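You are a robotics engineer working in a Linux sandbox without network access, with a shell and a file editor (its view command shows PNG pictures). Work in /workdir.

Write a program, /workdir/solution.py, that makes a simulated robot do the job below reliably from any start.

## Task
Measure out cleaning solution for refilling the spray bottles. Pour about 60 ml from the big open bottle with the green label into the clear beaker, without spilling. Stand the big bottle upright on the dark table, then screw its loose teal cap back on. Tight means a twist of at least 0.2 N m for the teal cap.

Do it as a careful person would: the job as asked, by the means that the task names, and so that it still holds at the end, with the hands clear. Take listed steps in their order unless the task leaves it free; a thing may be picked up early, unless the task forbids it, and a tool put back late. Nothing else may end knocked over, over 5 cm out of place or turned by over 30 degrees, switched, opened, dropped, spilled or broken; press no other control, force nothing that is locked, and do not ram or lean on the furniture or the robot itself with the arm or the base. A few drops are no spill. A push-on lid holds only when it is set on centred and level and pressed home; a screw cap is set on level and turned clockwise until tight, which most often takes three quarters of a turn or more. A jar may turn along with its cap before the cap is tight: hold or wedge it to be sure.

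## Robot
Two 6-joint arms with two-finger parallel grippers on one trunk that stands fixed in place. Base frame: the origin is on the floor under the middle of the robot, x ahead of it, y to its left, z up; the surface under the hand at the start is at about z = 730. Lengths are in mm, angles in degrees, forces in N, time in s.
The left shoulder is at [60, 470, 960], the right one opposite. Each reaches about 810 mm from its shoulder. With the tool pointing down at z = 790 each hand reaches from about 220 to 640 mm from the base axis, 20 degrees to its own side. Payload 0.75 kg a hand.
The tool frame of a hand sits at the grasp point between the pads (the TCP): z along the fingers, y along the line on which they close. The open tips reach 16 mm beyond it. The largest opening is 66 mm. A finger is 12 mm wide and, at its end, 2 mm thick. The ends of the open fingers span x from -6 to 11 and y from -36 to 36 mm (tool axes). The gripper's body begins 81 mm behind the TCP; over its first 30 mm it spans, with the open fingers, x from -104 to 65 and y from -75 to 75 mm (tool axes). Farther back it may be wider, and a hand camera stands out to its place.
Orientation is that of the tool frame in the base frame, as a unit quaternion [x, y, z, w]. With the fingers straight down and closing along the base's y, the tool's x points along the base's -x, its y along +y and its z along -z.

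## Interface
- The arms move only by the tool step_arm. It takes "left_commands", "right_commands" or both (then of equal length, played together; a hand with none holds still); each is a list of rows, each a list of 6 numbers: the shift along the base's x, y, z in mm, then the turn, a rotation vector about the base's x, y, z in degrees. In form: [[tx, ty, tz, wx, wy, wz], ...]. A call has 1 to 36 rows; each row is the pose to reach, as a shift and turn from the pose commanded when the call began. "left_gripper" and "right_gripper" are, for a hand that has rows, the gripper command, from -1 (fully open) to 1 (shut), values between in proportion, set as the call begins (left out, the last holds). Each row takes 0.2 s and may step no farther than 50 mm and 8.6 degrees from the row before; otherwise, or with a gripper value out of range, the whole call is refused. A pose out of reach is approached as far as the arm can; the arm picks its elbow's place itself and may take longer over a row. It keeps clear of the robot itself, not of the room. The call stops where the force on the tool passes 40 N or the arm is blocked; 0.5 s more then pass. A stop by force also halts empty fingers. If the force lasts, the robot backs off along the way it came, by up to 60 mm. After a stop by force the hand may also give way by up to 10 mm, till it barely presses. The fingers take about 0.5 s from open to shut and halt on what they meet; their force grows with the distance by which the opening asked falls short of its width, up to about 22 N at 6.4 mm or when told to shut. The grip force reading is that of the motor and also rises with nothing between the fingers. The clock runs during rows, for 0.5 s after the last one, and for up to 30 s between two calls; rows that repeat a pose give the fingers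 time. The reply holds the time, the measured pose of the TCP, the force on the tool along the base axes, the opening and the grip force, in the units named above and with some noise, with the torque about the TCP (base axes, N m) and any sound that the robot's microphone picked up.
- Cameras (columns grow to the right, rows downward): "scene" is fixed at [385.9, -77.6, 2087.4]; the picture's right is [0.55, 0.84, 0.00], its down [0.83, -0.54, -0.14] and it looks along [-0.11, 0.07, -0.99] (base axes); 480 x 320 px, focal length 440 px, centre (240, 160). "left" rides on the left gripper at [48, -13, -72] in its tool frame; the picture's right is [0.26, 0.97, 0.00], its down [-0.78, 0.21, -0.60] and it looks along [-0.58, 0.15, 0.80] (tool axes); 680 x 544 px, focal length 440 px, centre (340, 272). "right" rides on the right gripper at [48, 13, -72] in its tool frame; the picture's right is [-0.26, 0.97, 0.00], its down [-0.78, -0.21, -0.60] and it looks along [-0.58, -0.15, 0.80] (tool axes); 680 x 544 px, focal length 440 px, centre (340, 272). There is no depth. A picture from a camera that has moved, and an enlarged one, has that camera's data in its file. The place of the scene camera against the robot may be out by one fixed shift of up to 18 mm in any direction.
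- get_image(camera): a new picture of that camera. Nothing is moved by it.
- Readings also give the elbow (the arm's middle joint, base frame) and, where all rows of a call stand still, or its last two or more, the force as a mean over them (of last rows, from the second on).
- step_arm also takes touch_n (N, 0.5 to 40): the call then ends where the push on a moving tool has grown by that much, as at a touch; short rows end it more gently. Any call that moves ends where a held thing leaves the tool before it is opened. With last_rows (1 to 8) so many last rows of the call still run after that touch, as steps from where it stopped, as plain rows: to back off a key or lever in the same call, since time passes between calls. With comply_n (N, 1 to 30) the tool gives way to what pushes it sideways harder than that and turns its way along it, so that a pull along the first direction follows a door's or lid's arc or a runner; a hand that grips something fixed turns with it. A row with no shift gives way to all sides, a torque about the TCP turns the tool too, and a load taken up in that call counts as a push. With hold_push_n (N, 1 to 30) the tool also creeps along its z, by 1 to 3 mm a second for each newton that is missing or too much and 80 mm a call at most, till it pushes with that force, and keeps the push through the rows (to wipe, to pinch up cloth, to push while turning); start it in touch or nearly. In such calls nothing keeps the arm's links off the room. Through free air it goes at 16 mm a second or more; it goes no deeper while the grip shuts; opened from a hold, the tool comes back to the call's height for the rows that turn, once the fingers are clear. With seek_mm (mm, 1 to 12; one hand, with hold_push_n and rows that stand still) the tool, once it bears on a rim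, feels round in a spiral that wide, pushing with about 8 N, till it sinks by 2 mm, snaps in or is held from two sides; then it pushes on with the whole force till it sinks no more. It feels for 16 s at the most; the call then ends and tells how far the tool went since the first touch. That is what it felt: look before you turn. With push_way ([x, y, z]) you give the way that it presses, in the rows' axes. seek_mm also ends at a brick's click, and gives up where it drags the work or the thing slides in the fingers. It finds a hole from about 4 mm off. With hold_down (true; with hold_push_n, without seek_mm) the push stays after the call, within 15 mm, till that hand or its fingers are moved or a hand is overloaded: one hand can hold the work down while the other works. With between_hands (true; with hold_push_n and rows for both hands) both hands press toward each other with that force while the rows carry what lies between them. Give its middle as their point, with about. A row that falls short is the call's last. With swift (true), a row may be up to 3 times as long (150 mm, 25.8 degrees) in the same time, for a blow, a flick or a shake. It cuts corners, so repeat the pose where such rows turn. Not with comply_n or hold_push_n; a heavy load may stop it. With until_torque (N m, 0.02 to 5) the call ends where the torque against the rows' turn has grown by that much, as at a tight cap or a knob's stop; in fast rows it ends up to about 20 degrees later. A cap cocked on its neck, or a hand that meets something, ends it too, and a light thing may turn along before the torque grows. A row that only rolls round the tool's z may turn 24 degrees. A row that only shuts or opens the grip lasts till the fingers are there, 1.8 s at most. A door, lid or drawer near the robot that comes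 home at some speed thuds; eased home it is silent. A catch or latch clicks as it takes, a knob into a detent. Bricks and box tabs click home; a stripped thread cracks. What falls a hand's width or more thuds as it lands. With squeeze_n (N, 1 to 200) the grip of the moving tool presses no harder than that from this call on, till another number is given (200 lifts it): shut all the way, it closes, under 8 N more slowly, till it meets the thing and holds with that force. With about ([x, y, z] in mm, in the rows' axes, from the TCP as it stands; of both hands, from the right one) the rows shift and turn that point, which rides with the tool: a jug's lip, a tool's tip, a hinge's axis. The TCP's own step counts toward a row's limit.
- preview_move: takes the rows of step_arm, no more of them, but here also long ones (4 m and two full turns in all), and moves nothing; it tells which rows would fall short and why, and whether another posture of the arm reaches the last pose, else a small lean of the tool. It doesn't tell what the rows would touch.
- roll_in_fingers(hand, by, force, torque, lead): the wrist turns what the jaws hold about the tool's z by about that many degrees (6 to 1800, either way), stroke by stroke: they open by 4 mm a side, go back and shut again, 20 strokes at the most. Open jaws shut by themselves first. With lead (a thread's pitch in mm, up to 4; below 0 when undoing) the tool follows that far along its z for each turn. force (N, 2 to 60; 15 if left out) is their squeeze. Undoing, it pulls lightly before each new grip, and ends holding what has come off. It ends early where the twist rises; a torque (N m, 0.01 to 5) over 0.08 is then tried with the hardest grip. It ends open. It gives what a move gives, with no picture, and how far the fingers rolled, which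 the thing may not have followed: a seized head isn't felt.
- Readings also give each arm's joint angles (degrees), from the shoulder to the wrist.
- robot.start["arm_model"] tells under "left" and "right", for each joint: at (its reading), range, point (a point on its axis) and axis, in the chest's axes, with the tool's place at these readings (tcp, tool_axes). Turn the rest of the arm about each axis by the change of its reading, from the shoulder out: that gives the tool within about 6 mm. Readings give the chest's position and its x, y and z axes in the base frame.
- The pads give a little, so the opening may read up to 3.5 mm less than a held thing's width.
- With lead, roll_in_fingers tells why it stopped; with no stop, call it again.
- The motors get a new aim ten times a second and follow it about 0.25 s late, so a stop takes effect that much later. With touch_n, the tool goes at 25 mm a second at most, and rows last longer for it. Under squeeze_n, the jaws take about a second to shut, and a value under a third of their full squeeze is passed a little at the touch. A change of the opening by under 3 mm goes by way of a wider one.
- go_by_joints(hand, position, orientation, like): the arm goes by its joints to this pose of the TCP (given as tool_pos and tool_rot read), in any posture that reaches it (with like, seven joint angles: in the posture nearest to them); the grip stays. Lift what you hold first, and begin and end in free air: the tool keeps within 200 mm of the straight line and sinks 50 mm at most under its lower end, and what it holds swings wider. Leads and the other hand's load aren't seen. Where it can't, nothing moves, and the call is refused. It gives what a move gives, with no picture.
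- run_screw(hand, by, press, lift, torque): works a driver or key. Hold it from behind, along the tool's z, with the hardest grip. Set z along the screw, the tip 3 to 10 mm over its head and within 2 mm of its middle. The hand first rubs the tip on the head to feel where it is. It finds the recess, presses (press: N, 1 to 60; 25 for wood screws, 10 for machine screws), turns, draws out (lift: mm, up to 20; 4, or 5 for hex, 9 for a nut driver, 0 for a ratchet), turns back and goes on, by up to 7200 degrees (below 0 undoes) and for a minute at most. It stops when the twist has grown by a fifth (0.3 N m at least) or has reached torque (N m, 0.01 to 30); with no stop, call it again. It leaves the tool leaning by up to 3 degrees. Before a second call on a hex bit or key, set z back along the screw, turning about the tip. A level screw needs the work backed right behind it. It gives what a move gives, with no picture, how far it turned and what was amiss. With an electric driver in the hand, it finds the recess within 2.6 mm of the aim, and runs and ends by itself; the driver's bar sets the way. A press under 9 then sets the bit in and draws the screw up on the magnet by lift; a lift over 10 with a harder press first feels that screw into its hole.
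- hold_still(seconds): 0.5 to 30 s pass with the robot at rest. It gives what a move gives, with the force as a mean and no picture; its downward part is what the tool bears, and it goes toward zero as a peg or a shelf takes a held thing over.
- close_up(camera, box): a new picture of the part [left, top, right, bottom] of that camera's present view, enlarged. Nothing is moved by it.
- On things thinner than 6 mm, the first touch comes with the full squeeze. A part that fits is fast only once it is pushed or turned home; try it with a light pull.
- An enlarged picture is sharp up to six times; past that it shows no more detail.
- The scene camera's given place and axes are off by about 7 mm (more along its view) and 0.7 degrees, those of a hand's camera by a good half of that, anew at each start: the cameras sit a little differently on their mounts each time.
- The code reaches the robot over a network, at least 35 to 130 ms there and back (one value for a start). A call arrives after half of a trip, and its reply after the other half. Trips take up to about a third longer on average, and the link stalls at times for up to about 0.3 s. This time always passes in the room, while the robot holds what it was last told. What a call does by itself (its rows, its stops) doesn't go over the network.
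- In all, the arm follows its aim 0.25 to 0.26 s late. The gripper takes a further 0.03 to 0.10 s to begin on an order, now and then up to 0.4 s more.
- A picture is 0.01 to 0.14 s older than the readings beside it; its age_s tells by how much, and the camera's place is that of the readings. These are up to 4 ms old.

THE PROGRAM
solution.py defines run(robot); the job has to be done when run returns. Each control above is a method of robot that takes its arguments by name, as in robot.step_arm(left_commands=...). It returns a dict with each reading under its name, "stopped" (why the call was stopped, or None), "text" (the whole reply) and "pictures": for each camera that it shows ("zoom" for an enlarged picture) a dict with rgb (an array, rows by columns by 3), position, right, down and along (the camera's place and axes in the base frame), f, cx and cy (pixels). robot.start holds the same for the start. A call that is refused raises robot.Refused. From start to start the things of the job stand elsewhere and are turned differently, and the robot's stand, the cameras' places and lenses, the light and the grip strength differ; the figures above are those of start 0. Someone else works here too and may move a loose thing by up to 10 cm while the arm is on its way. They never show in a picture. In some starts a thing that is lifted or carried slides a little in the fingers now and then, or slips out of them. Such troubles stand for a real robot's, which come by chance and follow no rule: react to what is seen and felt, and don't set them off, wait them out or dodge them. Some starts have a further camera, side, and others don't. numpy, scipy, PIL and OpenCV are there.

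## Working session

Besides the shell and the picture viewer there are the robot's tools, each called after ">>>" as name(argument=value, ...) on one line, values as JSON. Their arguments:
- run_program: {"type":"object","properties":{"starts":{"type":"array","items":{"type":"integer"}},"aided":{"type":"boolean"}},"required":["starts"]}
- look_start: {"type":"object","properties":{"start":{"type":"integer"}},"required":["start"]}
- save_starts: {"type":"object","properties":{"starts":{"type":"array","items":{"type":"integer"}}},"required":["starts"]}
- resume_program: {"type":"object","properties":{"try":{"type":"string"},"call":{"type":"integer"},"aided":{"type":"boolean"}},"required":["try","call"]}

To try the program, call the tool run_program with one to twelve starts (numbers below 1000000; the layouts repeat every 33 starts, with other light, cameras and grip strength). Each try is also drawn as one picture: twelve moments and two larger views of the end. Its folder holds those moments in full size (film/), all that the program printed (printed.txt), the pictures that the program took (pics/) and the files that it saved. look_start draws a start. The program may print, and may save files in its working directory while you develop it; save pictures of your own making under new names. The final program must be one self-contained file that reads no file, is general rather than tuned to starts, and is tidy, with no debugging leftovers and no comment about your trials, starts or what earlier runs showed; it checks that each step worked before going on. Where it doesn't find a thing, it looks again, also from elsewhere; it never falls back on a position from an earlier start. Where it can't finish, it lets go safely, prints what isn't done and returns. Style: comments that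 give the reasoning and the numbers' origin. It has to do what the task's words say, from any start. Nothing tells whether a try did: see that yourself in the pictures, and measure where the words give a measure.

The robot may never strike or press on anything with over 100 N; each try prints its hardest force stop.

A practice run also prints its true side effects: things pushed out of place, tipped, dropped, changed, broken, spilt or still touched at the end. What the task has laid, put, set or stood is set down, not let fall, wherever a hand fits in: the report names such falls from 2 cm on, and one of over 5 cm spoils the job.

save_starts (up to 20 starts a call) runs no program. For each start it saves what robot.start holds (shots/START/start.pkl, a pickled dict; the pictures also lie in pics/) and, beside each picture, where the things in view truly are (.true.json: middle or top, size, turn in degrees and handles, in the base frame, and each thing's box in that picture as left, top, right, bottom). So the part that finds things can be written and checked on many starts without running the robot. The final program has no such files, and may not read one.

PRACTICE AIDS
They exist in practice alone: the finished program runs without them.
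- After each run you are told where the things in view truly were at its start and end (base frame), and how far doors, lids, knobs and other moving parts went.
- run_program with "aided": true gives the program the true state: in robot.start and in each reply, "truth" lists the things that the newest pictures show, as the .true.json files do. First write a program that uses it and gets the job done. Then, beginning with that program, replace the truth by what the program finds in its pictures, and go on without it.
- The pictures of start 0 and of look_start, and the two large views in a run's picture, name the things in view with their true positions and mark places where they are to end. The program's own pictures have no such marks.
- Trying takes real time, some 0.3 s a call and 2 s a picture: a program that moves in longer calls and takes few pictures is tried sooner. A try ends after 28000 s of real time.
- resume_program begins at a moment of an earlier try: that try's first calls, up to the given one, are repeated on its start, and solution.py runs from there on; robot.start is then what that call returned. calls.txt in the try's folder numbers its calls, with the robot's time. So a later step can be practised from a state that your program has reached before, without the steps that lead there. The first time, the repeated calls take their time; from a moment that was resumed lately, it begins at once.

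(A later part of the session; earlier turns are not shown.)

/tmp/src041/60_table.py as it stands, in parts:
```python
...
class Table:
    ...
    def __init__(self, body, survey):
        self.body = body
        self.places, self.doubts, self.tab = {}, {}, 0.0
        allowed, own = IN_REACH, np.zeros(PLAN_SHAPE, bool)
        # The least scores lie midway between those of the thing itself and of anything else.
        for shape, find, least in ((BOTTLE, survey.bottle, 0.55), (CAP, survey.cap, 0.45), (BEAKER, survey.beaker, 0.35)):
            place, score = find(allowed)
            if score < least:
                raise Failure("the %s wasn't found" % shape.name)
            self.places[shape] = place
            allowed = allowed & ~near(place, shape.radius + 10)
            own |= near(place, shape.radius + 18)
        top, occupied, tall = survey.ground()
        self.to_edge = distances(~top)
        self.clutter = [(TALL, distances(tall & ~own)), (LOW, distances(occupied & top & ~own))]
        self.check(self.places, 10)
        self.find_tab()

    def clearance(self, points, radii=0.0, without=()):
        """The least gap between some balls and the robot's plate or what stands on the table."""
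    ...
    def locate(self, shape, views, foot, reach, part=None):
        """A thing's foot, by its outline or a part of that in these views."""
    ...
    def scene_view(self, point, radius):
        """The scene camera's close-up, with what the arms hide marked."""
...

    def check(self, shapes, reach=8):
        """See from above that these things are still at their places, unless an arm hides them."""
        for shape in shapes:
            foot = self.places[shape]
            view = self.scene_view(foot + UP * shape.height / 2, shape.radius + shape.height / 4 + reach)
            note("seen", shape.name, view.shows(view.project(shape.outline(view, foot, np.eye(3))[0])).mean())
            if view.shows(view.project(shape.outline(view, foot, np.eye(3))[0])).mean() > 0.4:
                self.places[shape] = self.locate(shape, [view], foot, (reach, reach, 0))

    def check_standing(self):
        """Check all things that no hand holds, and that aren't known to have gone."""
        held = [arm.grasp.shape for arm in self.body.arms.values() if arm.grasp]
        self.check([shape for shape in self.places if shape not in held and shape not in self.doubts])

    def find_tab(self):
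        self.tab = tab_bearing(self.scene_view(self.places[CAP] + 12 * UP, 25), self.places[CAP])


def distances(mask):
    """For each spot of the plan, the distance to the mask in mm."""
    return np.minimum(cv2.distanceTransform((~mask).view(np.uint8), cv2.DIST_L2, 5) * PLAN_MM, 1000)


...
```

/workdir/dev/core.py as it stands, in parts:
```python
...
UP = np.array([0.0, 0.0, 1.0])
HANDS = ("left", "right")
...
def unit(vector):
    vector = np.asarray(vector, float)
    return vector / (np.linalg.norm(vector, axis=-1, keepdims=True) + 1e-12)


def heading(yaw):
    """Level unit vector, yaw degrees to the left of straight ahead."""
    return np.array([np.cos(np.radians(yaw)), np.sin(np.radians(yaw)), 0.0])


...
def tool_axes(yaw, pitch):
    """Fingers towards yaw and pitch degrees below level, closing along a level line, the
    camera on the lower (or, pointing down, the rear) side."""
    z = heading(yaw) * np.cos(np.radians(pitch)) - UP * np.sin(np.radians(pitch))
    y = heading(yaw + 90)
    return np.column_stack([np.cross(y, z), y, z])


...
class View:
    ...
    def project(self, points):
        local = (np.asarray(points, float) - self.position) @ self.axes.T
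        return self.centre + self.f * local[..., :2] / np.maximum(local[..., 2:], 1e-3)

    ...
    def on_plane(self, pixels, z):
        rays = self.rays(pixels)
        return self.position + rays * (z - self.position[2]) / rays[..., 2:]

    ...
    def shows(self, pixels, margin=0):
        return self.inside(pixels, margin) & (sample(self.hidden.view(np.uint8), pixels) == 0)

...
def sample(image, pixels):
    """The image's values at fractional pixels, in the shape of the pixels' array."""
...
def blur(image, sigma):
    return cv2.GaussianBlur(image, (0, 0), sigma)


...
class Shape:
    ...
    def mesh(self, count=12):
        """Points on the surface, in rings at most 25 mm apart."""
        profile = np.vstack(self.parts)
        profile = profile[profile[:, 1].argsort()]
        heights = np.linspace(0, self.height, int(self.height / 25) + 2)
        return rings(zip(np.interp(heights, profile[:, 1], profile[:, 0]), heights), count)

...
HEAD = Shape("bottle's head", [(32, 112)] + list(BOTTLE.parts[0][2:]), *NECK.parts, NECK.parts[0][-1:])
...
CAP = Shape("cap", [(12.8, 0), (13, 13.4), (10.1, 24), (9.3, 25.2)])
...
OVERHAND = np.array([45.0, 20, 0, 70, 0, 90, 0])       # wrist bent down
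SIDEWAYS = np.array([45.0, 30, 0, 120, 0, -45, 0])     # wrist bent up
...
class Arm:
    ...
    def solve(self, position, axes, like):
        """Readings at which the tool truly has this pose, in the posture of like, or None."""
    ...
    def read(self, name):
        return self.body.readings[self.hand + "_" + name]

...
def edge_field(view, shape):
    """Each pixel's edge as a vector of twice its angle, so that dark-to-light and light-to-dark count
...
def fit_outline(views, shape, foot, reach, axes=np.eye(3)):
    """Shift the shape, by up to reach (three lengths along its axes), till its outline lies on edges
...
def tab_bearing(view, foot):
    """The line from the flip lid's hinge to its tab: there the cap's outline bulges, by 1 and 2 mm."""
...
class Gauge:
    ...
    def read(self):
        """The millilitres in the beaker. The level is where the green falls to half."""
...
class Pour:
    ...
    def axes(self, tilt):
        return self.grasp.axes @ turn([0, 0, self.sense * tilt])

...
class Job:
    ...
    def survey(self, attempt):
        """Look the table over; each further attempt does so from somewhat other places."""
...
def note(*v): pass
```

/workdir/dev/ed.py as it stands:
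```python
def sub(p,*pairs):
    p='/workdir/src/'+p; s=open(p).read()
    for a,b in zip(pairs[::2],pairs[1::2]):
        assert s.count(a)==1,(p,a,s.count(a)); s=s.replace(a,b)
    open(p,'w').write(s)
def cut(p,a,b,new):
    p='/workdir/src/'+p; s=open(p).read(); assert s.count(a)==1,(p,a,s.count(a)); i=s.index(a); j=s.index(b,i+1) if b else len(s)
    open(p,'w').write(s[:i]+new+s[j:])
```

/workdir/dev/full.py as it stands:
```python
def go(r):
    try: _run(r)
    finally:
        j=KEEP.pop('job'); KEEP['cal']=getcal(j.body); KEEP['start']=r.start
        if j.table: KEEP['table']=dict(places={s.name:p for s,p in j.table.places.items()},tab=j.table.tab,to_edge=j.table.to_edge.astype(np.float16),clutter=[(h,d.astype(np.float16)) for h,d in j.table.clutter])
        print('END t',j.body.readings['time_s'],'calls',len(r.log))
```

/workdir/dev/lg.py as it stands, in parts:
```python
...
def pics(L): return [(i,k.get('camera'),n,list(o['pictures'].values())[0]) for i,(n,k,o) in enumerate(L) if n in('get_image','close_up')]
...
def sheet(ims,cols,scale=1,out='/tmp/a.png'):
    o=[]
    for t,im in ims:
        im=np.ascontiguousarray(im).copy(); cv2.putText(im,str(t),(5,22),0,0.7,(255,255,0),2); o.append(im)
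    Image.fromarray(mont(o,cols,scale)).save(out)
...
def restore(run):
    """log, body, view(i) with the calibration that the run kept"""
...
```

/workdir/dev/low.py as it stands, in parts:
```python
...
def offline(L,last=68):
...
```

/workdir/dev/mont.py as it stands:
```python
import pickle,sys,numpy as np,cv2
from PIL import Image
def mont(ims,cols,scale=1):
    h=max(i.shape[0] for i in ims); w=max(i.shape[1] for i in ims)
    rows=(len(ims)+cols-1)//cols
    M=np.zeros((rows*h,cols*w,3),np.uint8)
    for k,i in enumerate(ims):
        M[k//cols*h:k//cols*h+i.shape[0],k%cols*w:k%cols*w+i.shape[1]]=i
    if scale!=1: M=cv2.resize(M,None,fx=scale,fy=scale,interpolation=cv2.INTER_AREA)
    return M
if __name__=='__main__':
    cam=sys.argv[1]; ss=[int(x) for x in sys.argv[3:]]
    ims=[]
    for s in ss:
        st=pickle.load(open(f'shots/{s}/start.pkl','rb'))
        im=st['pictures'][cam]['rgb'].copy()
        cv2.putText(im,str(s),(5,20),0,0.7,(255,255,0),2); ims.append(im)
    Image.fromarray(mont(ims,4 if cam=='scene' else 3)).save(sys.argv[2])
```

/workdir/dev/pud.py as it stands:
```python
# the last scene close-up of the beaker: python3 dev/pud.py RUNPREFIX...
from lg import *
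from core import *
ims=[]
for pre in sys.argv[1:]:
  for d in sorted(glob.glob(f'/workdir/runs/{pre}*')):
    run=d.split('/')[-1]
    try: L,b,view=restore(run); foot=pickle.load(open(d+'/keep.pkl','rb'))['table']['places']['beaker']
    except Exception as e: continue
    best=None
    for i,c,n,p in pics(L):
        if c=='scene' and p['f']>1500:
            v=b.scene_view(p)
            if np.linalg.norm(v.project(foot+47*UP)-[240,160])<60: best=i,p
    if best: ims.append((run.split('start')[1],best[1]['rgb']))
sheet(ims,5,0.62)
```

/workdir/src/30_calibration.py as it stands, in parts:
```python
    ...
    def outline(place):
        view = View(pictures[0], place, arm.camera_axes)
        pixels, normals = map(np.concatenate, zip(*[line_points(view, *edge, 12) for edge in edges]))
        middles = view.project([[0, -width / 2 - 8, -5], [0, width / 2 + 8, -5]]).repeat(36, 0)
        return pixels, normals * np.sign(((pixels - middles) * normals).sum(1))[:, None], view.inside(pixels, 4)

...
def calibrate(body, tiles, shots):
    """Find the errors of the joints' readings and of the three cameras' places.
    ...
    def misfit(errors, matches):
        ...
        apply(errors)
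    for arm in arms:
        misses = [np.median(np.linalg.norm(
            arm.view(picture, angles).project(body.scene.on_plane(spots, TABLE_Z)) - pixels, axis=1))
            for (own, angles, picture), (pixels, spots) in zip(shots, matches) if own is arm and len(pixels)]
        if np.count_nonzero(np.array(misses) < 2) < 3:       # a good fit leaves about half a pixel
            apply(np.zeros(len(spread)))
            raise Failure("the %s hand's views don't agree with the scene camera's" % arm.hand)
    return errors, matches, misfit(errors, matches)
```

```bash
cd /workdir && cat > dev/tab2.py <<'E'
from lg import *
import core
from core import *
import re,os
def vec(s): return [np.array([float(x) for x in m.split()]) for m in re.findall(r'\[([^\]]*)\]',s)]
for d in sorted(glob.glob('runs/0[34]*')):
    if d[5:8]<sys.argv[1] or 'start230' in d: continue
    N=[l for l in open(d+'/notes.txt') if l.startswith('places')][0]; cap=vec(N)[1]; tab=float(N.split()[-1])
    L,b,view=restore(d[5:]); out=[]
    for i,c,k,p in pics(L[:68]):
        if k=='get_image':
            v=view(i); el=np.degrees(np.arcsin(unit(v.position-cap)[2]))
            if el>45 and (cap-v.position)@v.axes[2]>0 and v.shows(v.project(cap+CAP.mesh()),8).all():
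                f,s=fit_outline([v],CAP,cap,(5,5,0))
                out.append(f"{el:.0f}:{(tab_bearing(v,f)-tab+90)%180-90:.0f}({s:.1f})")
    print(d[5:],round(tab),' '.join(out))
E
python3 dev/tab2.py 038
```

```text
038_start198 -88 71:-12(0.8) 64:7(0.7) 76:4(0.7)
038_start199 -80 73:1(0.8) 65:4(0.7) 70:6(0.6) 79:4(0.8)
038_start200 -90 71:2(0.8) 63:16(0.7) 75:6(0.7)
038_start208 -86 72:-5(0.7) 72:-29(0.6) 70:-2(0.7) 76:-3(0.7) 77:-21(0.7)
038_start210 89 66:-17(0.7) 64:10(0.7) 78:-7(0.8) 77:6(0.8) 75:1(0.8)
038_start211 89 63:-9(0.8) 75:-10(0.7) 64:-3(0.7) 84:5(0.7) 61:1(0.7)
039_start212 84 46:-80(0.8) 61:80(0.8) 54:62(0.8) 57:-88(0.8) 56:-6(0.8) 54:-40(0.8) 74:-5(0.6) 64:-2(0.8) 69:-1(0.7)
039_start213 -47 49:59(0.8) 54:25(0.8) 63:31(0.8) 53:-19(0.8) 57:-13(0.8) 69:-27(0.8)
039_start214 -85 79:-16(0.8)
039_start215 -89 73:2(0.6) 72:-26(0.6) 72:3(0.7) 78:3(0.7) 75:-24(0.7)
039_start216 -85 77:-15(0.8) 75:-36(0.8) 67:-1(0.8) 81:6(0.6)
039_start241 89 72:5(0.7) 71:-15(0.7) 70:3(0.7) 77:-31(0.8) 75:-3(0.8) 78:-22(0.7)
040_start217 -84 69:-10(0.6) 67:-13(0.6) 74:-11(0.8) 72:-22(0.7) 84:-3(0.7) 70:-13(0.7)
040_start218 -83 78:-27(0.8) 77:-14(0.8) 66:43(0.8) 80:8(0.8)
040_start219 70 72:15(0.8) 65:32(0.7) 75:29(0.7)
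040_start220 -89 72:-4(0.7) 71:-24(0.7) 74:5(0.8) 75:-6(0.7) 82:8(0.7)
040_start221 -86 69:-17(0.8) 67:-17(0.8) 75:-9(0.8) 71:-13(0.7) 86:5(0.8) 67:-3(0.7)
040_start222 -79 79:-15(0.8) 78:-24(0.7) 61:76(0.8)
040_start223 89 61:-11(0.8) 72:-11(0.8) 60:-1(0.7) 58:-2(0.7)
041_start224 76 82:11(0.7) 80:-0(0.7) 76:-8(0.7)
041_start225 -90 58:3(0.7) 66:-9(0.7) 55:-7(0.7) 51:-14(0.7)
041_start226 -80 67:-18(0.8) 66:-24(0.8) 71:-2(0.8) 85:-7(0.7)
041_start227 -73 72:-12(0.8) 66:-8(0.7) 79:-2(0.8)
041_start228 -87 56:-60(0.8) 60:-27(0.8) 72:-29(0.8) 68:-27(0.8) 68:-22(0.8) 65:-20(0.8)
041_start229 -89 72:-13(0.8) 64:-2(0.7) 69:4(0.7) 78:-3(0.8)
```

```bash
cd /workdir && python3 - <<'E'
import sys; sys.path.insert(0,'dev')
from ed import *
sub('60_table.py','''        self.find_tab()

    def clearance''','''        self.find_tab(survey.views)

    def clearance''')
cut('60_table.py','    def check(self, shapes','    def check_standing','''    def check(self, shapes, reach=8):
        """See with the scene camera that these things are still at their places, unless something hides them."""
        for shape in shapes:
            foot = self.places[shape]
            middle = foot + UP * shape.height / 2
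            view = self.scene_view(middle, shape.radius + shape.height / 4 + reach)
            sight = middle + unit(view.position - middle) * np.arange(shape.radius + 30, 400, 10)[:, None]
            shown = view.shows(view.project(shape.outline(view, foot, np.eye(3))[0])).mean()
            note("seen", shape.name, shown, self.clearance(sight, 0, [shape]))
            if shown > 0.4 and self.clearance(sight, 0, [shape]) > 0:
                self.places[shape] = self.locate(shape, [view], foot, (reach, reach, 0))

''')
cut('60_table.py','    def find_tab','def distances','''    def find_tab(self, views=()):
        """In the view that shows the cap largest from above, which is mostly the scene camera's close-up."""
        cap = self.places[CAP]
        views = [view for view in views if view.shows(view.project(cap + CAP.mesh()), 8).all()]
        view = max([self.scene_view(cap + 12 * UP, 25)] + views,
                   key=lambda view: view.f * (view.position - cap)[2] / np.linalg.norm(view.position - cap) ** 2)
        self.tab = tab_bearing(view, fit_outline([view], CAP, cap, (5, 5, 0))[0])


''')
sub('30_calibration.py','''    return errors, matches, misfit(errors, matches)
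''','')
E
sed -i 's/e,m,r=calibrate(b,tiles,shots); print(time.time()-t); print(e\[:6\].*/calibrate(b,tiles,shots); print(time.time()-t)/; /for (a,q,p),(u,s) in zip(shots,m)/d; /if len(u): d=a.view/d' dev/low.py
python3 dev/build.py full.py
cat > dev/recal.py <<'E'
from low import *
for run in sys.argv[1:]:
    L,b0,view=restore(run); b,tiles,shots=offline(L); calibrate(b,tiles,shots); o=[]
    for h in HANDS:
        for post,pose in ((SIDEWAYS,(np.array([330,0,810.]),tool_axes(-60*np.sign(b.arms[h].shoulder[1]),8))),(OVERHAND,(np.array([330,0,900.]),tool_axes(0,90)))):
            q=b0.arms[h].solve(*pose,post); o.append(b.arms[h].pose(q)[0]-pose[0])
    print(run,*o,b.scene.on_plane(b0.scene.project(np.array([400,0,730.])),730)-[400,0,730])
E
(python3 dev/recal.py 041_start224 041_start225 041_start226 041_start227 &  python3 dev/recal.py 041_start228 040_start217 040_start222 039_start213; wait)
```

```text
041_start228 [ 0.04 -0.04 -0.14] [-0.02 -0.06 -0.12] [ 0.07  0.05 -0.07] [ 0.02  0.09 -0.07] [-0.04 -0.    0.  ]
040_start217 [ 0.01 -0.04  0.22] [ 0.1  -0.12  0.14] [ 0.17 -0.   -0.02] [ 0.2   0.06 -0.02] [ 0.1 -0.1  0. ]
040_start222 [0.05 0.39 0.12] [-0.02  0.15 -0.03] [ 0.04  0.12 -0.15] [-0.06  0.03 -0.01] [-0.12  0.02  0.  ]
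039_start213 [0.31 0.31 0.46] [0.41 0.28 0.3 ] [ 0.61 -0.07  0.36] [ 0.59 -0.15  0.34] [0.57 0.15 0.  ]
041_start224 [0.01 0.02 0.05] [ 0.04 -0.01  0.02] [-0.06 -0.07  0.04] [ 0.02 -0.04 -0.01] [ 0.1  -0.03  0.  ]
041_start225 [-0.04  0.15  0.12] [-0.01  0.1   0.05] [ 0.09  0.13 -0.16] [ 0.    0.   -0.03] [0.05 0.05 0.  ]
041_start226 [-0.08  0.07 -0.04] [-0.17 -0.01 -0.06] [-0.49 -0.39  0.62] [-0.28  0.03  0.26] [-0.26 -0.04  0.  ]
041_start227 [0.03 0.05 0.09] [0.01 0.06 0.08] [ 0.13  0.05 -0.13] [ 0.03 -0.08  0.02] [ 0.06 -0.07  0.  ]
```

>>> run_program(starts=[230,464,76])

```text
start 230: the program ran to its end; ended at 363 s after 332 calls; force stops 0; side effects: none; picture: runs/047_start230/film.png
truly, at the start (base frame, mm): solution bottle middle [367.0, -119.0, 808.0], turned 155.0 degrees; lab beaker middle [543.0, 74.0, 777.0], turned 83.0 degrees; dark table top [700.0, 42.0, 730.0], turned -180.0 degrees; white spray button middle [440.0, -405.0, 839.0], slid to -0.0 (shut 0.0, open 5.0); white spray head middle [440.0, -405.0, 807.0], turned 70.0 degrees; flip lid of the solution bottle middle [328.0, -250.0, 750.0], turned to -0.0 degrees (shut 0.0, open 150.0); teal cap middle [328.0, -250.0, 740.0], turned -180.0 degrees; pink spray head middle [510.0, -431.0, 805.0], turned -140.0 degrees; white-topped spray bottle middle [440.0, -405.0, 777.0], turned 70.0 degrees; dip tube of the white head middle [439.0, -401.0, 756.0], turned to -0.1 degrees (shut -32.0, open 32.0); purple spray button middle [567.0, -423.0, 837.0], slid to -0.0 (shut 0.0, open 5.0); purple spray head middle [567.0, -423.0, 805.0], turned -30.0 degrees; pink-topped spray bottle middle [510.0, -431.0, 776.0], turned -140.0 degrees; dip tube of the pink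 head middle [513.0, -429.0, 756.0], turned to -0.1 degrees (shut -32.0, open 32.0); purple-topped spray bottle middle [567.0, -423.0, 776.0], turned -30.0 degrees; dip tube of the purple head middle [563.0, -424.0, 756.0], turned to -0.1 degrees (shut -32.0, open 32.0)
truly, at the end (base frame, mm): solution bottle middle [331.0, -69.0, 808.0], turned 153.0 degrees; lab beaker middle [543.0, 74.0, 777.0], turned 82.0 degrees; dark table top [700.0, 42.0, 730.0], turned -180.0 degrees; white spray button middle [440.0, -405.0, 839.0], slid to -0.0 (shut 0.0, open 5.0); white spray head middle [440.0, -405.0, 807.0], turned 70.0 degrees; pink spray button middle [510.0, -431.0, 837.0], slid to -0.0 (shut 0.0, open 5.0); pink spray head middle [510.0, -431.0, 805.0], turned -140.0 degrees; white-topped spray bottle middle [440.0, -405.0, 777.0], turned 70.0 degrees; purple spray button middle [567.0, -423.0, 837.0], slid to -0.0 (shut 0.0, open 5.0); dip tube of the white head middle [439.0, -401.0, 756.0], turned to -0.1 degrees (shut -32.0, open 32.0); purple spray head middle [567.0, -423.0, 805.0], turned -30.0 degrees; pink-topped spray bottle middle [510.0, -431.0, 776.0], turned -140.0 degrees; blue spray head middle [570.0, 400.0, 805.0], turned 0.0 degrees; dip tube of the pink head middle [513.0, -429.0, 756.0], turned to -0.1 degrees (shut -32.0, open 32.0); purple-topped spray bottle middle [567.0, -423.0, 776.0], turned -30.0 degrees; blue-topped spray bottle middle [570.0, 400.0, 776.0], turned 0.0 degrees
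truly, parts that move: white spray button slides from 0 (shut) to 5 (open) mm: -0 at the start, -0 to -0 on the way, -0 at the end; flip lid of the solution bottle turns from 0 (shut) to 150 (open) degrees: -0 at the start, -0 to -0 on the way, -0 at the end; dip tube of the white head turns from -32 (shut) to 32 (open) degrees: -0.1 at the start, -0.1 to -0.1 on the way, -0.1 at the end; purple spray button slides from 0 (shut) to 5 (open) mm: -0 at the start, -0 to -0 on the way, -0 at the end; dip tube of the pink head turns from -32 (shut) to 32 (open) degrees: -0.1 at the start, -0.1 to -0.1 on the way, -0.1 at the end; dip tube of the purple head turns from -32 (shut) to 32 (open) degrees: -0.1 at the start, -0.1 to -0.1 on the way, -0.1 at the end; blue spray button slides from 0 (shut) to 5 (open) mm: -0 at the start, -0 to -0 on the way, -0 at the end; pink spray button slides from 0 (shut) to 5 (open) mm: -0 at the start, -0 to -0 on the way, -0 at the end
Done: 62 ml are in the beaker, and the bottle stands capped.
END t 362.4 calls 333

start 464: the program ran to its end; ended at 367 s after 331 calls; force stops 0; side effects: none; picture: runs/047_start464/film.png
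truly, at the start (base frame, mm): solution bottle middle [459.0, -59.0, 808.0], turned -94.0 degrees; lab beaker middle [373.0, 140.0, 777.0], turned -17.0 degrees; dark table top [700.0, 92.0, 730.0], turned 180.0 degrees; white spray button middle [375.0, -355.0, 839.0], slid to -0.0 (shut 0.0, open 5.0); white spray head middle [375.0, -355.0, 807.0], turned 70.0 degrees; flip lid of the solution bottle middle [262.0, -200.0, 750.0], turned to -0.0 degrees (shut 0.0, open 150.0); pink spray head middle [445.0, -381.0, 805.0], turned -140.0 degrees; white-topped spray bottle middle [375.0, -355.0, 777.0], turned 70.0 degrees; dip tube of the white head middle [374.0, -351.0, 756.0], turned to -0.1 degrees (shut -32.0, open 32.0); purple spray head middle [502.0, -373.0, 805.0], turned -30.0 degrees; pink-topped spray bottle middle [445.0, -381.0, 776.0], turned -140.0 degrees; dip tube of the pink head middle [448.0, -379.0, 756.0], turned to -0.1 degrees (shut -32.0, open 32.0); purple-topped spray bottle middle [502.0, -373.0, 776.0], turned -30.0 degrees; dip tube of the purple head middle [498.0, -375.0, 756.0], turned to -0.1 degrees (shut -32.0, open 32.0)
truly, at the end (base frame, mm): solution bottle middle [329.0, -43.0, 808.0], turned -70.0 degrees; lab beaker middle [373.0, 140.0, 777.0], turned -17.0 degrees; dark table top [700.0, 92.0, 730.0], turned 180.0 degrees; white spray button middle [375.0, -355.0, 839.0], slid to -0.0 (shut 0.0, open 5.0); white spray head middle [375.0, -355.0, 807.0], turned 70.0 degrees; pink spray button middle [445.0, -381.0, 837.0], slid to -0.0 (shut 0.0, open 5.0); pink spray head middle [445.0, -381.0, 805.0], turned -140.0 degrees; purple spray button middle [502.0, -373.0, 837.0], slid to -0.0 (shut 0.0, open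 5.0); purple spray head middle [502.0, -373.0, 805.0], turned -30.0 degrees; white-topped spray bottle middle [375.0, -355.0, 777.0], turned 70.0 degrees; dip tube of the white head middle [374.0, -351.0, 756.0], turned to -0.1 degrees (shut -32.0, open 32.0); pink-topped spray bottle middle [445.0, -381.0, 776.0], turned -140.0 degrees; blue spray head middle [570.0, 450.0, 805.0], turned 0.0 degrees; dip tube of the pink head middle [448.0, -379.0, 756.0], turned to -0.1 degrees (shut -32.0, open 32.0); purple-topped spray bottle middle [502.0, -373.0, 776.0], turned -30.0 degrees; dip tube of the purple head middle [498.0, -375.0, 756.0], turned to -0.1 degrees (shut -32.0, open 32.0)
truly, parts that move: white spray button slides from 0 (shut) to 5 (open) mm: -0 at the start, -0 to -0 on the way, -0 at the end; flip lid of the solution bottle turns from 0 (shut) to 150 (open) degrees: -0 at the start, -0 to 0.1 on the way, -0 at the end; dip tube of the white head turns from -32 (shut) to 32 (open) degrees: -0.1 at the start, -0.1 to -0.1 on the way, -0.1 at the end; dip tube of the pink head turns from -32 (shut) to 32 (open) degrees: -0.1 at the start, -0.1 to -0.1 on the way, -0.1 at the end; dip tube of the purple head turns from -32 (shut) to 32 (open) degrees: -0.1 at the start, -0.1 to -0.1 on the way, -0.1 at the end; blue spray button slides from 0 (shut) to 5 (open) mm: -0 at the start, -0 to -0 on the way, -0 at the end; pink spray button slides from 0 (shut) to 5 (open) mm: -0 at the start, -0 to -0 on the way, -0 at the end; purple spray button slides from 0 (shut) to 5 (open) mm: -0 at the start, -0 to -0 on the way, -0 at the end
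Done: 59 ml are in the beaker, and the bottle stands capped.
END t 366.7 calls 332

start 76: the program ran to its end; ended at 498 s after 422 calls; force stops 0; side effects: none; picture: runs/047_start76/film.png
truly, at the start (base frame, mm): solution bottle middle [301.0, -118.0, 808.0], turned 40.0 degrees; lab beaker middle [339.0, 33.0, 777.0], turned 7.0 degrees; dark table top [650.0, 92.0, 730.0], turned -180.0 degrees; white spray button middle [472.0, -355.0, 839.0], slid to -0.0 (shut 0.0, open 5.0); white spray head middle [472.0, -355.0, 807.0], turned 70.0 degrees; pink spray button middle [542.0, -381.0, 837.0], slid to -0.0 (shut 0.0, open 5.0); flip lid of the solution bottle middle [360.0, -200.0, 750.0], turned to -0.0 degrees (shut 0.0, open 150.0); white-topped spray bottle middle [472.0, -355.0, 777.0], turned 70.0 degrees; pink spray head middle [542.0, -381.0, 805.0], turned -140.0 degrees; teal cap middle [360.0, -200.0, 740.0], turned -180.0 degrees; dip tube of the white head middle [471.0, -351.0, 756.0], turned to -0.1 degrees (shut -32.0, open 32.0); purple spray button middle [599.0, -373.0, 837.0], slid to -0.0 (shut 0.0, open 5.0); purple spray head middle [599.0, -373.0, 805.0], turned -30.0 degrees; pink-topped spray bottle middle [542.0, -381.0, 776.0], turned -140.0 degrees; dip tube of the pink head middle [545.0, -379.0, 756.0], turned to -0.1 degrees (shut -32.0, open 32.0); purple-topped spray bottle middle [599.0, -373.0, 776.0], turned -30.0 degrees
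truly, at the end (base frame, mm): solution bottle middle [435.0, -126.0, 808.0], turned 33.0 degrees; lab beaker middle [339.0, 33.0, 777.0], turned 6.0 degrees; dark table top [650.0, 92.0, 730.0], turned -180.0 degrees; blue spray head middle [520.0, 450.0, 805.0], turned 0.0 degrees; pink spray button middle [542.0, -381.0, 837.0], slid to -0.0 (shut 0.0, open 5.0); pink spray head middle [542.0, -381.0, 805.0], turned -140.0 degrees; white-topped spray bottle middle [472.0, -355.0, 777.0], turned 70.0 degrees; blue-topped spray bottle middle [520.0, 450.0, 776.0], turned 0.0 degrees; purple spray button middle [599.0, -373.0, 837.0], slid to -0.0 (shut 0.0, open 5.0); purple spray head middle [599.0, -373.0, 805.0], turned -30.0 degrees; pink-topped spray bottle middle [542.0, -381.0, 776.0], turned -140.0 degrees; flip lid of the solution bottle middle [435.0, -126.0, 893.0], turned to -0.0 degrees (shut 0.0, open 150.0); teal cap middle [435.0, -126.0, 883.0], turned 47.0 degrees; green spray head middle [630.0, 470.0, 807.0], turned -120.0 degrees; dip tube of the pink head middle [545.0, -379.0, 756.0], turned to -0.1 degrees (shut -32.0, open 32.0)
truly, parts that move: white spray button slides from 0 (shut) to 5 (open) mm: -0 at the start, -0 to -0 on the way, -0 at the end; pink spray button slides from 0 (shut) to 5 (open) mm: -0 at the start, -0 to -0 on the way, -0 at the end; flip lid of the solution bottle turns from 0 (shut) to 150 (open) degrees: -0 at the start, -0 to -0 on the way, -0 at the end; dip tube of the white head turns from -32 (shut) to 32 (open) degrees: -0.1 at the start, -0.1 to -0.1 on the way, -0.1 at the end; purple spray button slides from 0 (shut) to 5 (open) mm: -0 at the start, -0 to -0 on the way, -0 at the end; dip tube of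 the pink head turns from -32 (shut) to 32 (open) degrees: -0.1 at the start, -0.1 to -0.1 on the way, -0.1 at the end; blue spray button slides from 0 (shut) to 5 (open) mm: -0 at the start, -0 to -0 on the way, -0 at the end; green spray button slides from 0 (shut) to 5 (open) mm: -0 at the start, -0 to -0 on the way, -0 at the end
Attempt 1: there is no room to pour and to stand the bottle
Done: 62 ml are in the beaker, and the bottle stands capped.
END t 498.0 calls 423
```

```bash
cd /workdir && python3 dev/sm.py 042; python3 dev/seat.py 042; grep -hE "^(places|seen|locate|mouth|aim)" runs/042_start230/notes.txt | cut -c1-70 | tr '\n' '|'; python3 dev/pud.py 042
```

```text
047_start230 r H (0.3,-0.3)* | heldx -1.33 -1.33 y -0.59 | turnmean [-1.3  0.4] z -10.45 -10.45
047_start464 r H (0.2,0.1)* | heldx -0.3 -0.3 y -0.44 | turnmean [-0.9 -0.2] z -8.52 -8.52
047_start76 r H (0.1,0.1)* | heldx -0.74 -0.74 y -0.59 | turnmean [-1.2  0.4] z -9.64 -9.64grep: runs/042_start230/notes.txt: No such file or directory
Traceback (most recent call last):
  File "/workdir/dev/pud.py", line 16, in <module>
    sheet(ims,5,0.62)
    ~~~~~^^^^^^^^^^^^
  File "/workdir/dev/lg.py", line 17, in sheet
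    Image.fromarray(mont(o,cols,scale)).save(out)
                    ~~~~^^^^^^^^^^^^^^
  File "/workdir/dev/mont.py", line 4, in mont
    h=max(i.shape[0] for i in ims); w=max(i.shape[1] for i in ims)
ValueError: max() iterable argument is empty
```

```bash
cd /workdir
python3 dev/sm.py 047; grep -hE "^(places|seen|locate|mouth|aim)" runs/047_start230/notes.txt | cut -c1-60 | tr '\n' '|'; echo; head -20 runs/047_start76/notes.txt;  python3 dev/pud.py 047; cat dev/replan.py
```

```text
230 | POUR l1 r15.28 [330.-70. | mouth [30, 14, -11]0.37 | mouth [-1, 2, -1]0.37 | mouth [-8, -10, 3]0.31 | mouth [-16, -4, 5]0.29 | mouth [-5, -2, 0]0.31 | ml 61.55 | CAP right -90.0 held | locate bottle 239 [-3.    8.67  0.89] 0.61 | slid 1.69 | seat x1 held[-1.33, -0.59, 0.3, 0.74] turned 450.0 tw [0.0, 0.21, 0.27, 0.34, 0.4] firm 2.0 | low {'bottle': 0.41, 'beaker': 0.62, 'cap': 0.53}
464 | POUR r-1 r18.38 [330.-45. | mouth [1, 0, 2]0.53 | mouth [0, 0, 0]0.51 | mouth [0, 0, 0]0.5 | ml 58.83 | move cap right [-0.39[300, -245] | CAP right -15.0 held | slid 1.14 | seat x1 held[-0.3, -0.44, -2.81, 0.76] turned 450.0 tw [0.11, 0.26, 0.38, 0.4, 0.48] firm 2.0 | low {'bottle': 0.39, 'cap': 0.57, 'beaker': 0.72}
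76 | FAILURE 71 there is no room to pour and to stand the bottle | POUR r-1 r12.69 [430.-120. | mouth [4, 2, -7]0.52 | mouth [0, 0, 0]0.48 | mouth [0, 1, 0]0.48 | ml 61.55 | move cap right [[350, -270] | CAP right -105.0 held | slid 0.23 | seat x1 held[-0.74, -0.59, -2.67, 0.82] turned 455.0 tw [0.23, 0.28, 0.28, 0.3, 0.46] firm 2.0 | low {'bottle': 0.35, 'cap': 0.67, 'beaker': 0.71}
seen bottle 1.0 70.55|locate bottle 68 [ 0.19 -4.63  0.  ] 0.77|seen cap 1.0 -15.25|seen beaker 1.0 78.89|locate beaker 70 [-0.56 -0.37  0.  ] 0.78|places [ 362.69 -125.63  730.  ] [ 322.  -254.5  730. ] [541|seen bottle 1.0 71.08|locate bottle 73 [-0.15 -0.15  0.  ] 0.76|seen cap 1.0 -15.13|seen beaker 1.0 78.84|locate beaker 75 [0. 0. 0.] 0.78|locate bottle 77 [-0.46  6.57 -0.46] 0.6|seen cap 1.0 -15.13|seen beaker 1.0 78.84|locate beaker 79 [0. 0. 0.] 0.78|locate bottle 81 [ 1.78 -2.78  0.56] 0.6|seen cap 1.0 -15.13|seen beaker 1.0 78.84|locate beaker 83 [0. 0. 0.] 0.78|locate bottle 85 [ 0.44 -0.89  1.33] 0.46|seen cap 0.0 -15.13|seen beaker 1.0 78.84|locate beaker 91 [0. 0. 0.] 0.78|seen cap 1.0 -15.13|seen beaker 1.0 78.84|locate beaker 102 [0. 0. 0.] 0.79|seen cap 0.0 -15.13|seen beaker 0.67 78.84|locate beaker 110 [0.44 1.04 0.  ] 0.62|seen cap 0.0 -15.13|seen beaker 0.18 78.94|locate beaker 119 [-1.3  -4.58  0.52] 0.79|locate beaker 120 [ 0.17  0.17 -0.17] 0.8|mouth 124 [ 30.1   13.58 -11.06] 0.37|aim [-23.59 -41.44  26.83]|mouth 129 [-0.96  2.37 -1.15] 0.37|aim [ 0.99  0.64 -1.92]|mouth 132 [ -8.12 -10.44   2.76] 0.31|aim [ 5.61  8.66 -6.18]|mouth 137 [-15.57  -3.83   5.25] 0.29|aim [  6.44  15.76 -11.27]|mouth 142 [-4.51 -2.26  0.13] 0.31|aim [ 1.82  3.33 -6.04]|locate beaker 144 [0.   0.17 0.17] 0.75|locate beaker 146 [0.47 0.47 0.  ] 0.76|locate beaker 148 [0.23 0.   0.  ] 0.76|locate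 beaker 150 [0.23 0.   0.  ] 0.75|locate beaker 152 [0.47 0.23 0.  ] 0.75|locate beaker 154 [0.47 0.23 0.  ] 0.75|locate beaker 156 [0.23 0.   0.  ] 0.75|locate beaker 158 [0.47 0.23 0.  ] 0.76|locate beaker 160 [0.47 0.23 0.  ] 0.74|locate beaker 162 [0.47 0.23 0.  ] 0.72|locate beaker 185 [0.33 0.   0.  ] 0.69|seen cap 0.0 -15.13|seen beaker 0.23 78.94|seen cap 0.0 -15.13|seen beaker 0.76 78.94|locate beaker 203 [0.15 0.74 0.  ] 0.67|seen cap 1.0 -15.13|seen beaker 1.0 79.02|locate beaker 211 [-0.89 -2.37  0.  ] 0.72|seen bottle 1.0 89.9|locate bottle 229 [-2.84 -6.05  0.  ] 0.77|seen bottle 1.0 89.98|locate bottle 231 [0.   0.15 0.  ] 0.77|seen cap 1.0 37.17|locate cap 232 [1.04 0.   0.  ] 0.84|seen beaker 1.0 78.77|locate beaker 233 [-0.15 -0.15  0.  ] 0.72|locate bottle 235 [ 3.43 -3.8  -0.74] 0.66|seen cap 1.0 38.02|locate cap 236 [0. 0. 0.] 0.84|seen beaker 1.0 78.76|locate beaker 237 [0. 0. 0.] 0.71|locate bottle 239 [-3.    8.67  0.89] 0.61|seen cap 1.0 38.02|locate cap 240 [-0.15 -0.15  0.  ] 0.84|seen beaker 1.0 78.76|locate beaker 241 [0. 0. 0.] 0.72|locate bottle 243 [ 1.33 -1.56  1.78] 0.41|seen cap 0.8 37.96|locate cap 252 [0.   0.15 0.  ] 0.83|seen beaker 1.0 78.76|locate beaker 253 [0.15 0.   0.  ] 0.72|locate cap 255 [ 0.   -0.44  0.  ] 0.73|locate cap 257 [-0.09 -0.09  0.  ] 0.69|locate cap 259 [-0.17  0.    0.  ] 0.53|locate bottle 268 [1.5  1.67 1.83] 0.72|seen bottle 1.0 90.09|locate bottle 331 [-0.67 -0.67  0.  ] 0.73|seen cap 1.0 17.93|locate cap 332 [2.07 4.59 0.  ] 0.79|
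seen bottle 1.0 43.77
locate bottle 68 [-0.93  2.78  0.  ] 0.85
seen cap 1.0 25.77
locate cap 69 [2.22 0.56 0.  ] 0.74
seen beaker 1.0 58.66
locate beaker 70 [ 0.   -0.93  0.  ] 0.83
places [ 298.57 -118.22  730.  ] [ 357.22 -199.94  730.  ] [338.5   32.57 730.  ] tab 63.84
FAILURE 71 there is no room to pour and to stand the bottle
seen bottle 1.0 41.4
locate bottle 141 [-2.41  2.78  0.  ] 0.85
seen cap 1.0 24.56
locate cap 142 [ 2.22 -0.93  0.  ] 0.74
seen beaker 1.0 58.66
locate beaker 143 [ 0.   -0.93  0.  ] 0.83
places [ 298.59 -118.22  730.  ] [ 357.22 -199.93  730.  ] [338.5   32.57 730.  ] tab 72.46
pour right -1 12.69 spot [ 430. -120.  730.]
seen bottle 1.0 39.29
locate bottle 146 [0. 0. 0.] 0.85
seen cap 1.0 24.66
locate cap 147 [ 0.15 -0.15  0.  ] 0.75
import sys; sys.path.insert(0,'dev')
R=sys.argv[1:]; sys.argv=['x','037_start175','']
from map import *
for r in R:
    T=kept(r); l=[l for l in open(glob.glob(f'runs/{r}*')[0]+'/notes.txt') if l.startswith('places')][0]
    P=[np.array(x.split(),float) for x in __import__('re').findall(r'\[([^]]*)\]',l)]
    T.places=dict(zip((BOTTLE,CAP,BEAKER),P)); sys.argv=['x','0']
    report(r,T)
```

View /tmp/a.png

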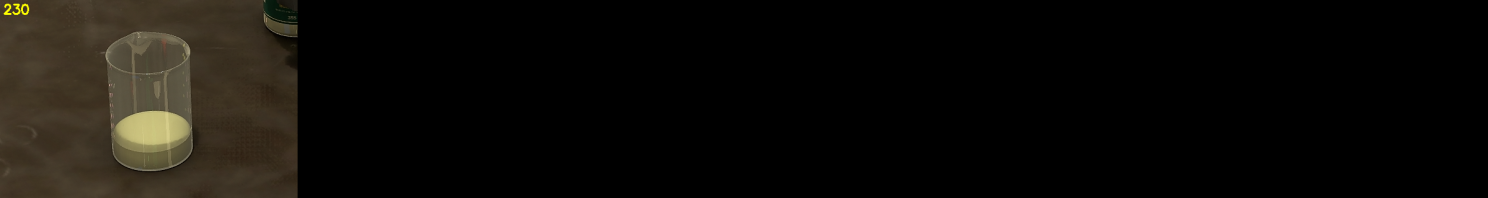

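```bash
cd /workdir && cat > dev/mouth.py <<'E'
from lg import *
from core import *
import re
def vec(s): return [np.array([float(x) for x in m.split()]) for m in re.findall(r'\[([^\]]*)\]',s)]
def cases(run):
    L,b,view=restore(run); d=glob.glob(f'/workdir/runs/{run}*')[0]; off=np.zeros(3); slid=0
    for l in open(d+'/notes.txt'):
        if l.startswith('pour ') and 'spot' in l: arm=b.arms[l.split()[1]]; off=np.zeros(3)
        if l.startswith('slide'): slid=float(l.split()[2])
        if l.startswith('mouth'):
            i=int(l.split()[1]); side=view(i-1); top=view(i); p,A=arm.pose()
            G=tool_axes(0,8); m=((155.5-78-slid)*UP-8*heading(0))@G
            frame=A@G.T
            yield i,top,side,p+A@m,frame,A,off.copy(),vec(l)[0]
            off+=vec(l)[0]
if __name__=='__main__':
    ims=[]
    for i,top,side,m,frame,A,off,step in cases(sys.argv[1]):
        if len(sys.argv)>2 and str(i) not in sys.argv[2:]: continue
        for v in (top,side):
            im=np.ascontiguousarray(v.rgb).copy()
            for o,col in ((np.zeros(3),(0,255,255)),(off+step,(255,0,0))):
                for p in v.project(HEAD.outline(v,m+A@o-155.5*frame[:,2],frame)[0]): cv2.circle(im,tuple(int(x) for x in p),1,col,-1)
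            ims.append((i,im))
        print(i,off+step,unit(top.position-m),unit(side.position-m))
    sheet(ims,2,0.9)
E
python3 dev/mouth.py 047_start230 124 142
```

```text
124 [ 30.1   13.58 -11.06] [0.32 0.83 0.45] [-0.49 -0.87  0.01]
142 [ 0.94 -0.58 -4.07] [0.33 0.84 0.44] [-0.49 -0.87  0.  ]
```

View /tmp/a.png

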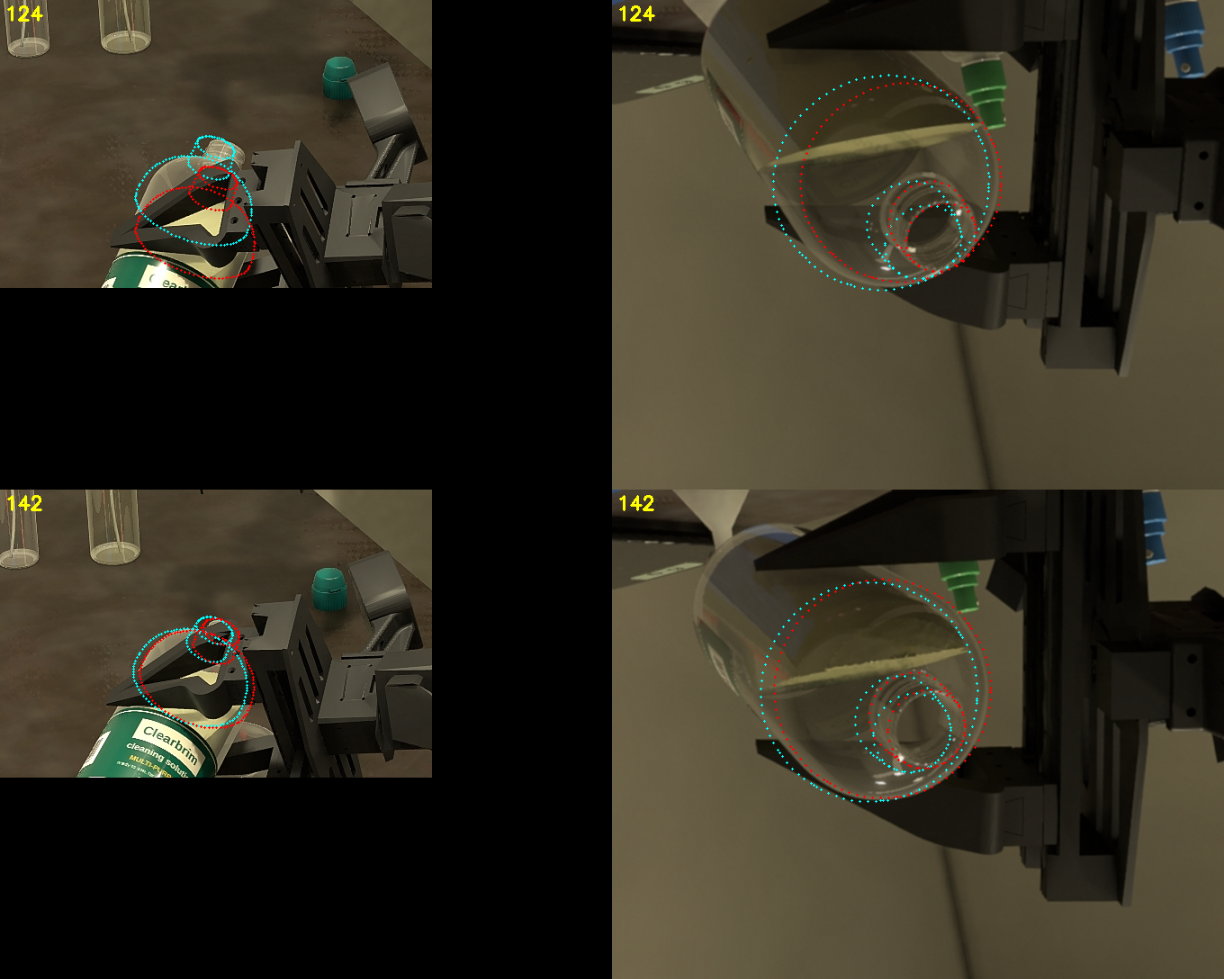

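```bash
cd /workdir && cat > dev/mouth2.py <<'E'
from mouth import *
def fit(views, shape, foot, reach, axes, k):
    fields = [edge_field(view, shape) for view in views]
    reach = np.array(reach, float); expected=foot; far=reach.max()
    while True:
        spacing = reach.max() / 6
        shifts = np.stack(np.meshgrid(*[spacing * np.arange(-n, n + 1) for n in np.ceil(reach / spacing - 0.01)]), -1)
        shifts = shifts.reshape(-1, 3) @ axes.T
        score, count, last = np.zeros(len(shifts)), 0, spacing < 0.25
        for view, field in zip(views, fields):
            points, normals = shape.outline(view, foot, axes)
            seen = view.shows(view.project(points), 2)
            if seen.any():
                points, (across, down) = points[seen], normals[seen].T
                size = view.f / np.median((points - view.position) @ view.axes[2])
                edges = sample(blur(field, np.clip(0.5 * spacing * size, 0.7, 12)), view.project(points + shifts[:, None]))
                score += edges[..., 0] @ (across ** 2 - down ** 2) + edges[..., 1] @ (2 * across * down)
                count += len(points)
        best=(score*(1-k*(np.linalg.norm(foot+shifts-expected,axis=1)/far)**2).clip(0)).argmax()
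        foot = foot + shifts[best]
        if last:
            return foot, score[best] / max(count, 30)
        reach = np.minimum(reach, 2 * spacing)
for run in sys.argv[1:]:
    N=open(glob.glob(f'runs/{run}*')[0]+'/notes.txt').read().split('\n')
    for i,top,side,m,frame,A,off,step in cases(run):
        j=[n for n,l in enumerate(N) if l.startswith('mouth')][0]
        side.position-=vec(N[j-1])[0]+vec(N[j-2])[0]
        if '230' in run: off=np.zeros(3)
        foot=m+A@off-155.5*frame[:,2]; o=[]
        for k in (0,0.1,0.25):
            f,s=fit([top,side],HEAD,foot,(20,20,20),frame,k); o.append(f"{np.round((f-foot)@A,1)} {s:.2f}")
        print(run,i,step,'|',' | '.join(o))
E
(python3 dev/mouth2.py 047_start230 040_start219 041_start228 041_start226 > /tmp/1.txt & python3 dev/mouth2.py 040_start217 041_start224 047_start76 039_start215 > /tmp/2.txt; wait); cat /tmp/1.txt /tmp/2.txt
```

```text
047_start230 124 [ 30.1   13.58 -11.06] | [17.7  6.5 -8.2] 0.35 | [ 0.7 -1.5 -4. ] 0.34 | [ 0.7 -1.5 -4. ] 0.34
047_start230 129 [-0.96  2.37 -1.15] | [ 28.9  15.8 -12.1] 0.37 | [-1.1 -2.  -3.5] 0.32 | [-1.1 -2.  -3.5] 0.32
047_start230 132 [ -8.12 -10.44   2.76] | [21.2  5.6 -9.5] 0.32 | [ 2.2 -0.2 -3.4] 0.33 | [ 2.2 -0.2 -3.4] 0.33
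047_start230 137 [-15.57  -3.83   5.25] | [ 1.2 -0.5 -3.3] 0.30 | [ 1.2 -0.5 -3.3] 0.30 | [ 1.  -0.6 -3.2] 0.30
047_start230 142 [-4.51 -2.26  0.13] | [ 1.2 -0.5 -4.2] 0.31 | [ 1.2 -0.5 -4.2] 0.31 | [ 1.2 -0.5 -4.2] 0.31
040_start219 113 [ -1.22   1.02 -14.41] | [ -1.2   1.  -14.3] 0.39 | [ -1.2   1.  -14.3] 0.39 | [ -2.    1.2 -13.5] 0.38
040_start219 118 [-0.08  0.5   0.59] | [-0.1  0.5  0.5] 0.39 | [-0.1  0.5  0.5] 0.39 | [-0.1  0.5  0.5] 0.39
040_start219 121 [-0.07 -0.14 -0.36] | [-0.1  0.  -0.3] 0.38 | [-0.1  0.  -0.3] 0.38 | [-0.1  0.  -0.3] 0.38
041_start228 122 [ 0.04  4.52 -0.32] | [ 0.1  4.4 -0.4] 0.35 | [ 0.1  4.4 -0.4] 0.35 | [ 0.1  4.4 -0.4] 0.35
041_start228 127 [ 0.04 -0.18 -0.29] | [-0.2 -0.4  0.3] 0.37 | [-0.2 -0.4  0.3] 0.37 | [-0.2 -0.4  0.3] 0.37
041_start228 130 [-0.28 -0.45  0.24] | [-0.5 -0.5  0.9] 0.30 | [-0.5 -0.5  0.9] 0.30 | [-0.5 -0.5  0.9] 0.30
041_start226 122 [ 0.48  0.23 -1.67] | [ 0.5  0.4 -1.9] 0.38 | [ 0.5  0.4 -1.9] 0.38 | [ 0.5  0.4 -1.9] 0.38
041_start226 127 [0.32 0.31 0.37] | [ 0.3 -0.   0.2] 0.38 | [ 0.3 -0.   0.2] 0.38 | [ 0.3 -0.   0.2] 0.38
041_start226 130 [ 0.05 -0.55 -0.36] | [ 0.  -0.6 -0.1] 0.32 | [ 0.  -0.6 -0.1] 0.32 | [ 0.  -0.6 -0.1] 0.32
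040_start217 121 [ -0.47   1.07 -11.74] | [ -0.8   1.2 -11.3] 0.44 | [ -0.8   1.2 -11.3] 0.44 | [ -0.8   1.2 -11.3] 0.44
040_start217 127 [-0.82 -1.12  1.4 ] | [0.4 0.4 0.6] 0.42 | [0.4 0.4 0.6] 0.42 | [0.4 0.4 0.6] 0.42
040_start217 130 [-0.14 -0.5   0.12] | [-0.  -0.6 -0. ] 0.42 | [-0.  -0.6 -0. ] 0.42 | [-0.  -0.6 -0. ] 0.42
041_start224 213 [ 4.1  -0.41 -5.22] | [ 1.4  0.6 -3.4] 0.41 | [ 1.4  0.6 -3.4] 0.41 | [ 0.3  1.1 -2.8] 0.41
041_start224 219 [-2.04  0.72  1.18] | [-2.6  0.9  1.8] 0.41 | [-2.6  0.9  1.8] 0.41 | [-2.6  0.9  1.8] 0.41
041_start224 222 [ 3.74 -1.13 -2.63] | [-0.7 -0.2  0.6] 0.37 | [-0.7 -0.2  0.6] 0.37 | [-0.7 -0.2  0.6] 0.37
047_start76 194 [ 3.59  1.86 -6.94] | [ 3.6  1.9 -7. ] 0.52 | [ 3.6  1.9 -7. ] 0.52 | [ 3.6  1.9 -7. ] 0.52
047_start76 199 [-0.3  -0.38  0.33] | [-0.3 -1.5  0.3] 0.48 | [-0.3 -1.5  0.3] 0.48 | [-0.3 -1.5  0.3] 0.48
047_start76 202 [-0.16  0.74  0.24] | [-0.3  0.   0.1] 0.48 | [-0.3  0.   0.1] 0.48 | [-0.3  0.   0.1] 0.48
039_start215 124 [ 28.69  -3.31 -13.43] | [ 28.7  -3.3 -13.4] 0.18 | [ 19.3   6.5 -11.6] 0.16 | [ 13.1   3.5 -11.3] 0.14
039_start215 266 [-0.97 -0.49 -8.16] | [-0.9 -0.5 -8.1] 0.32 | [-0.9 -0.5 -8.1] 0.32 | [-0.9 -0.5 -8.1] 0.32
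039_start215 270 [ 0.37  0.17 -0.  ] | [ 0.3  0.1 -0.1] 0.32 | [ 0.3  0.1 -0.1] 0.32 | [ 0.3  0.1 -0.1] 0.32
```

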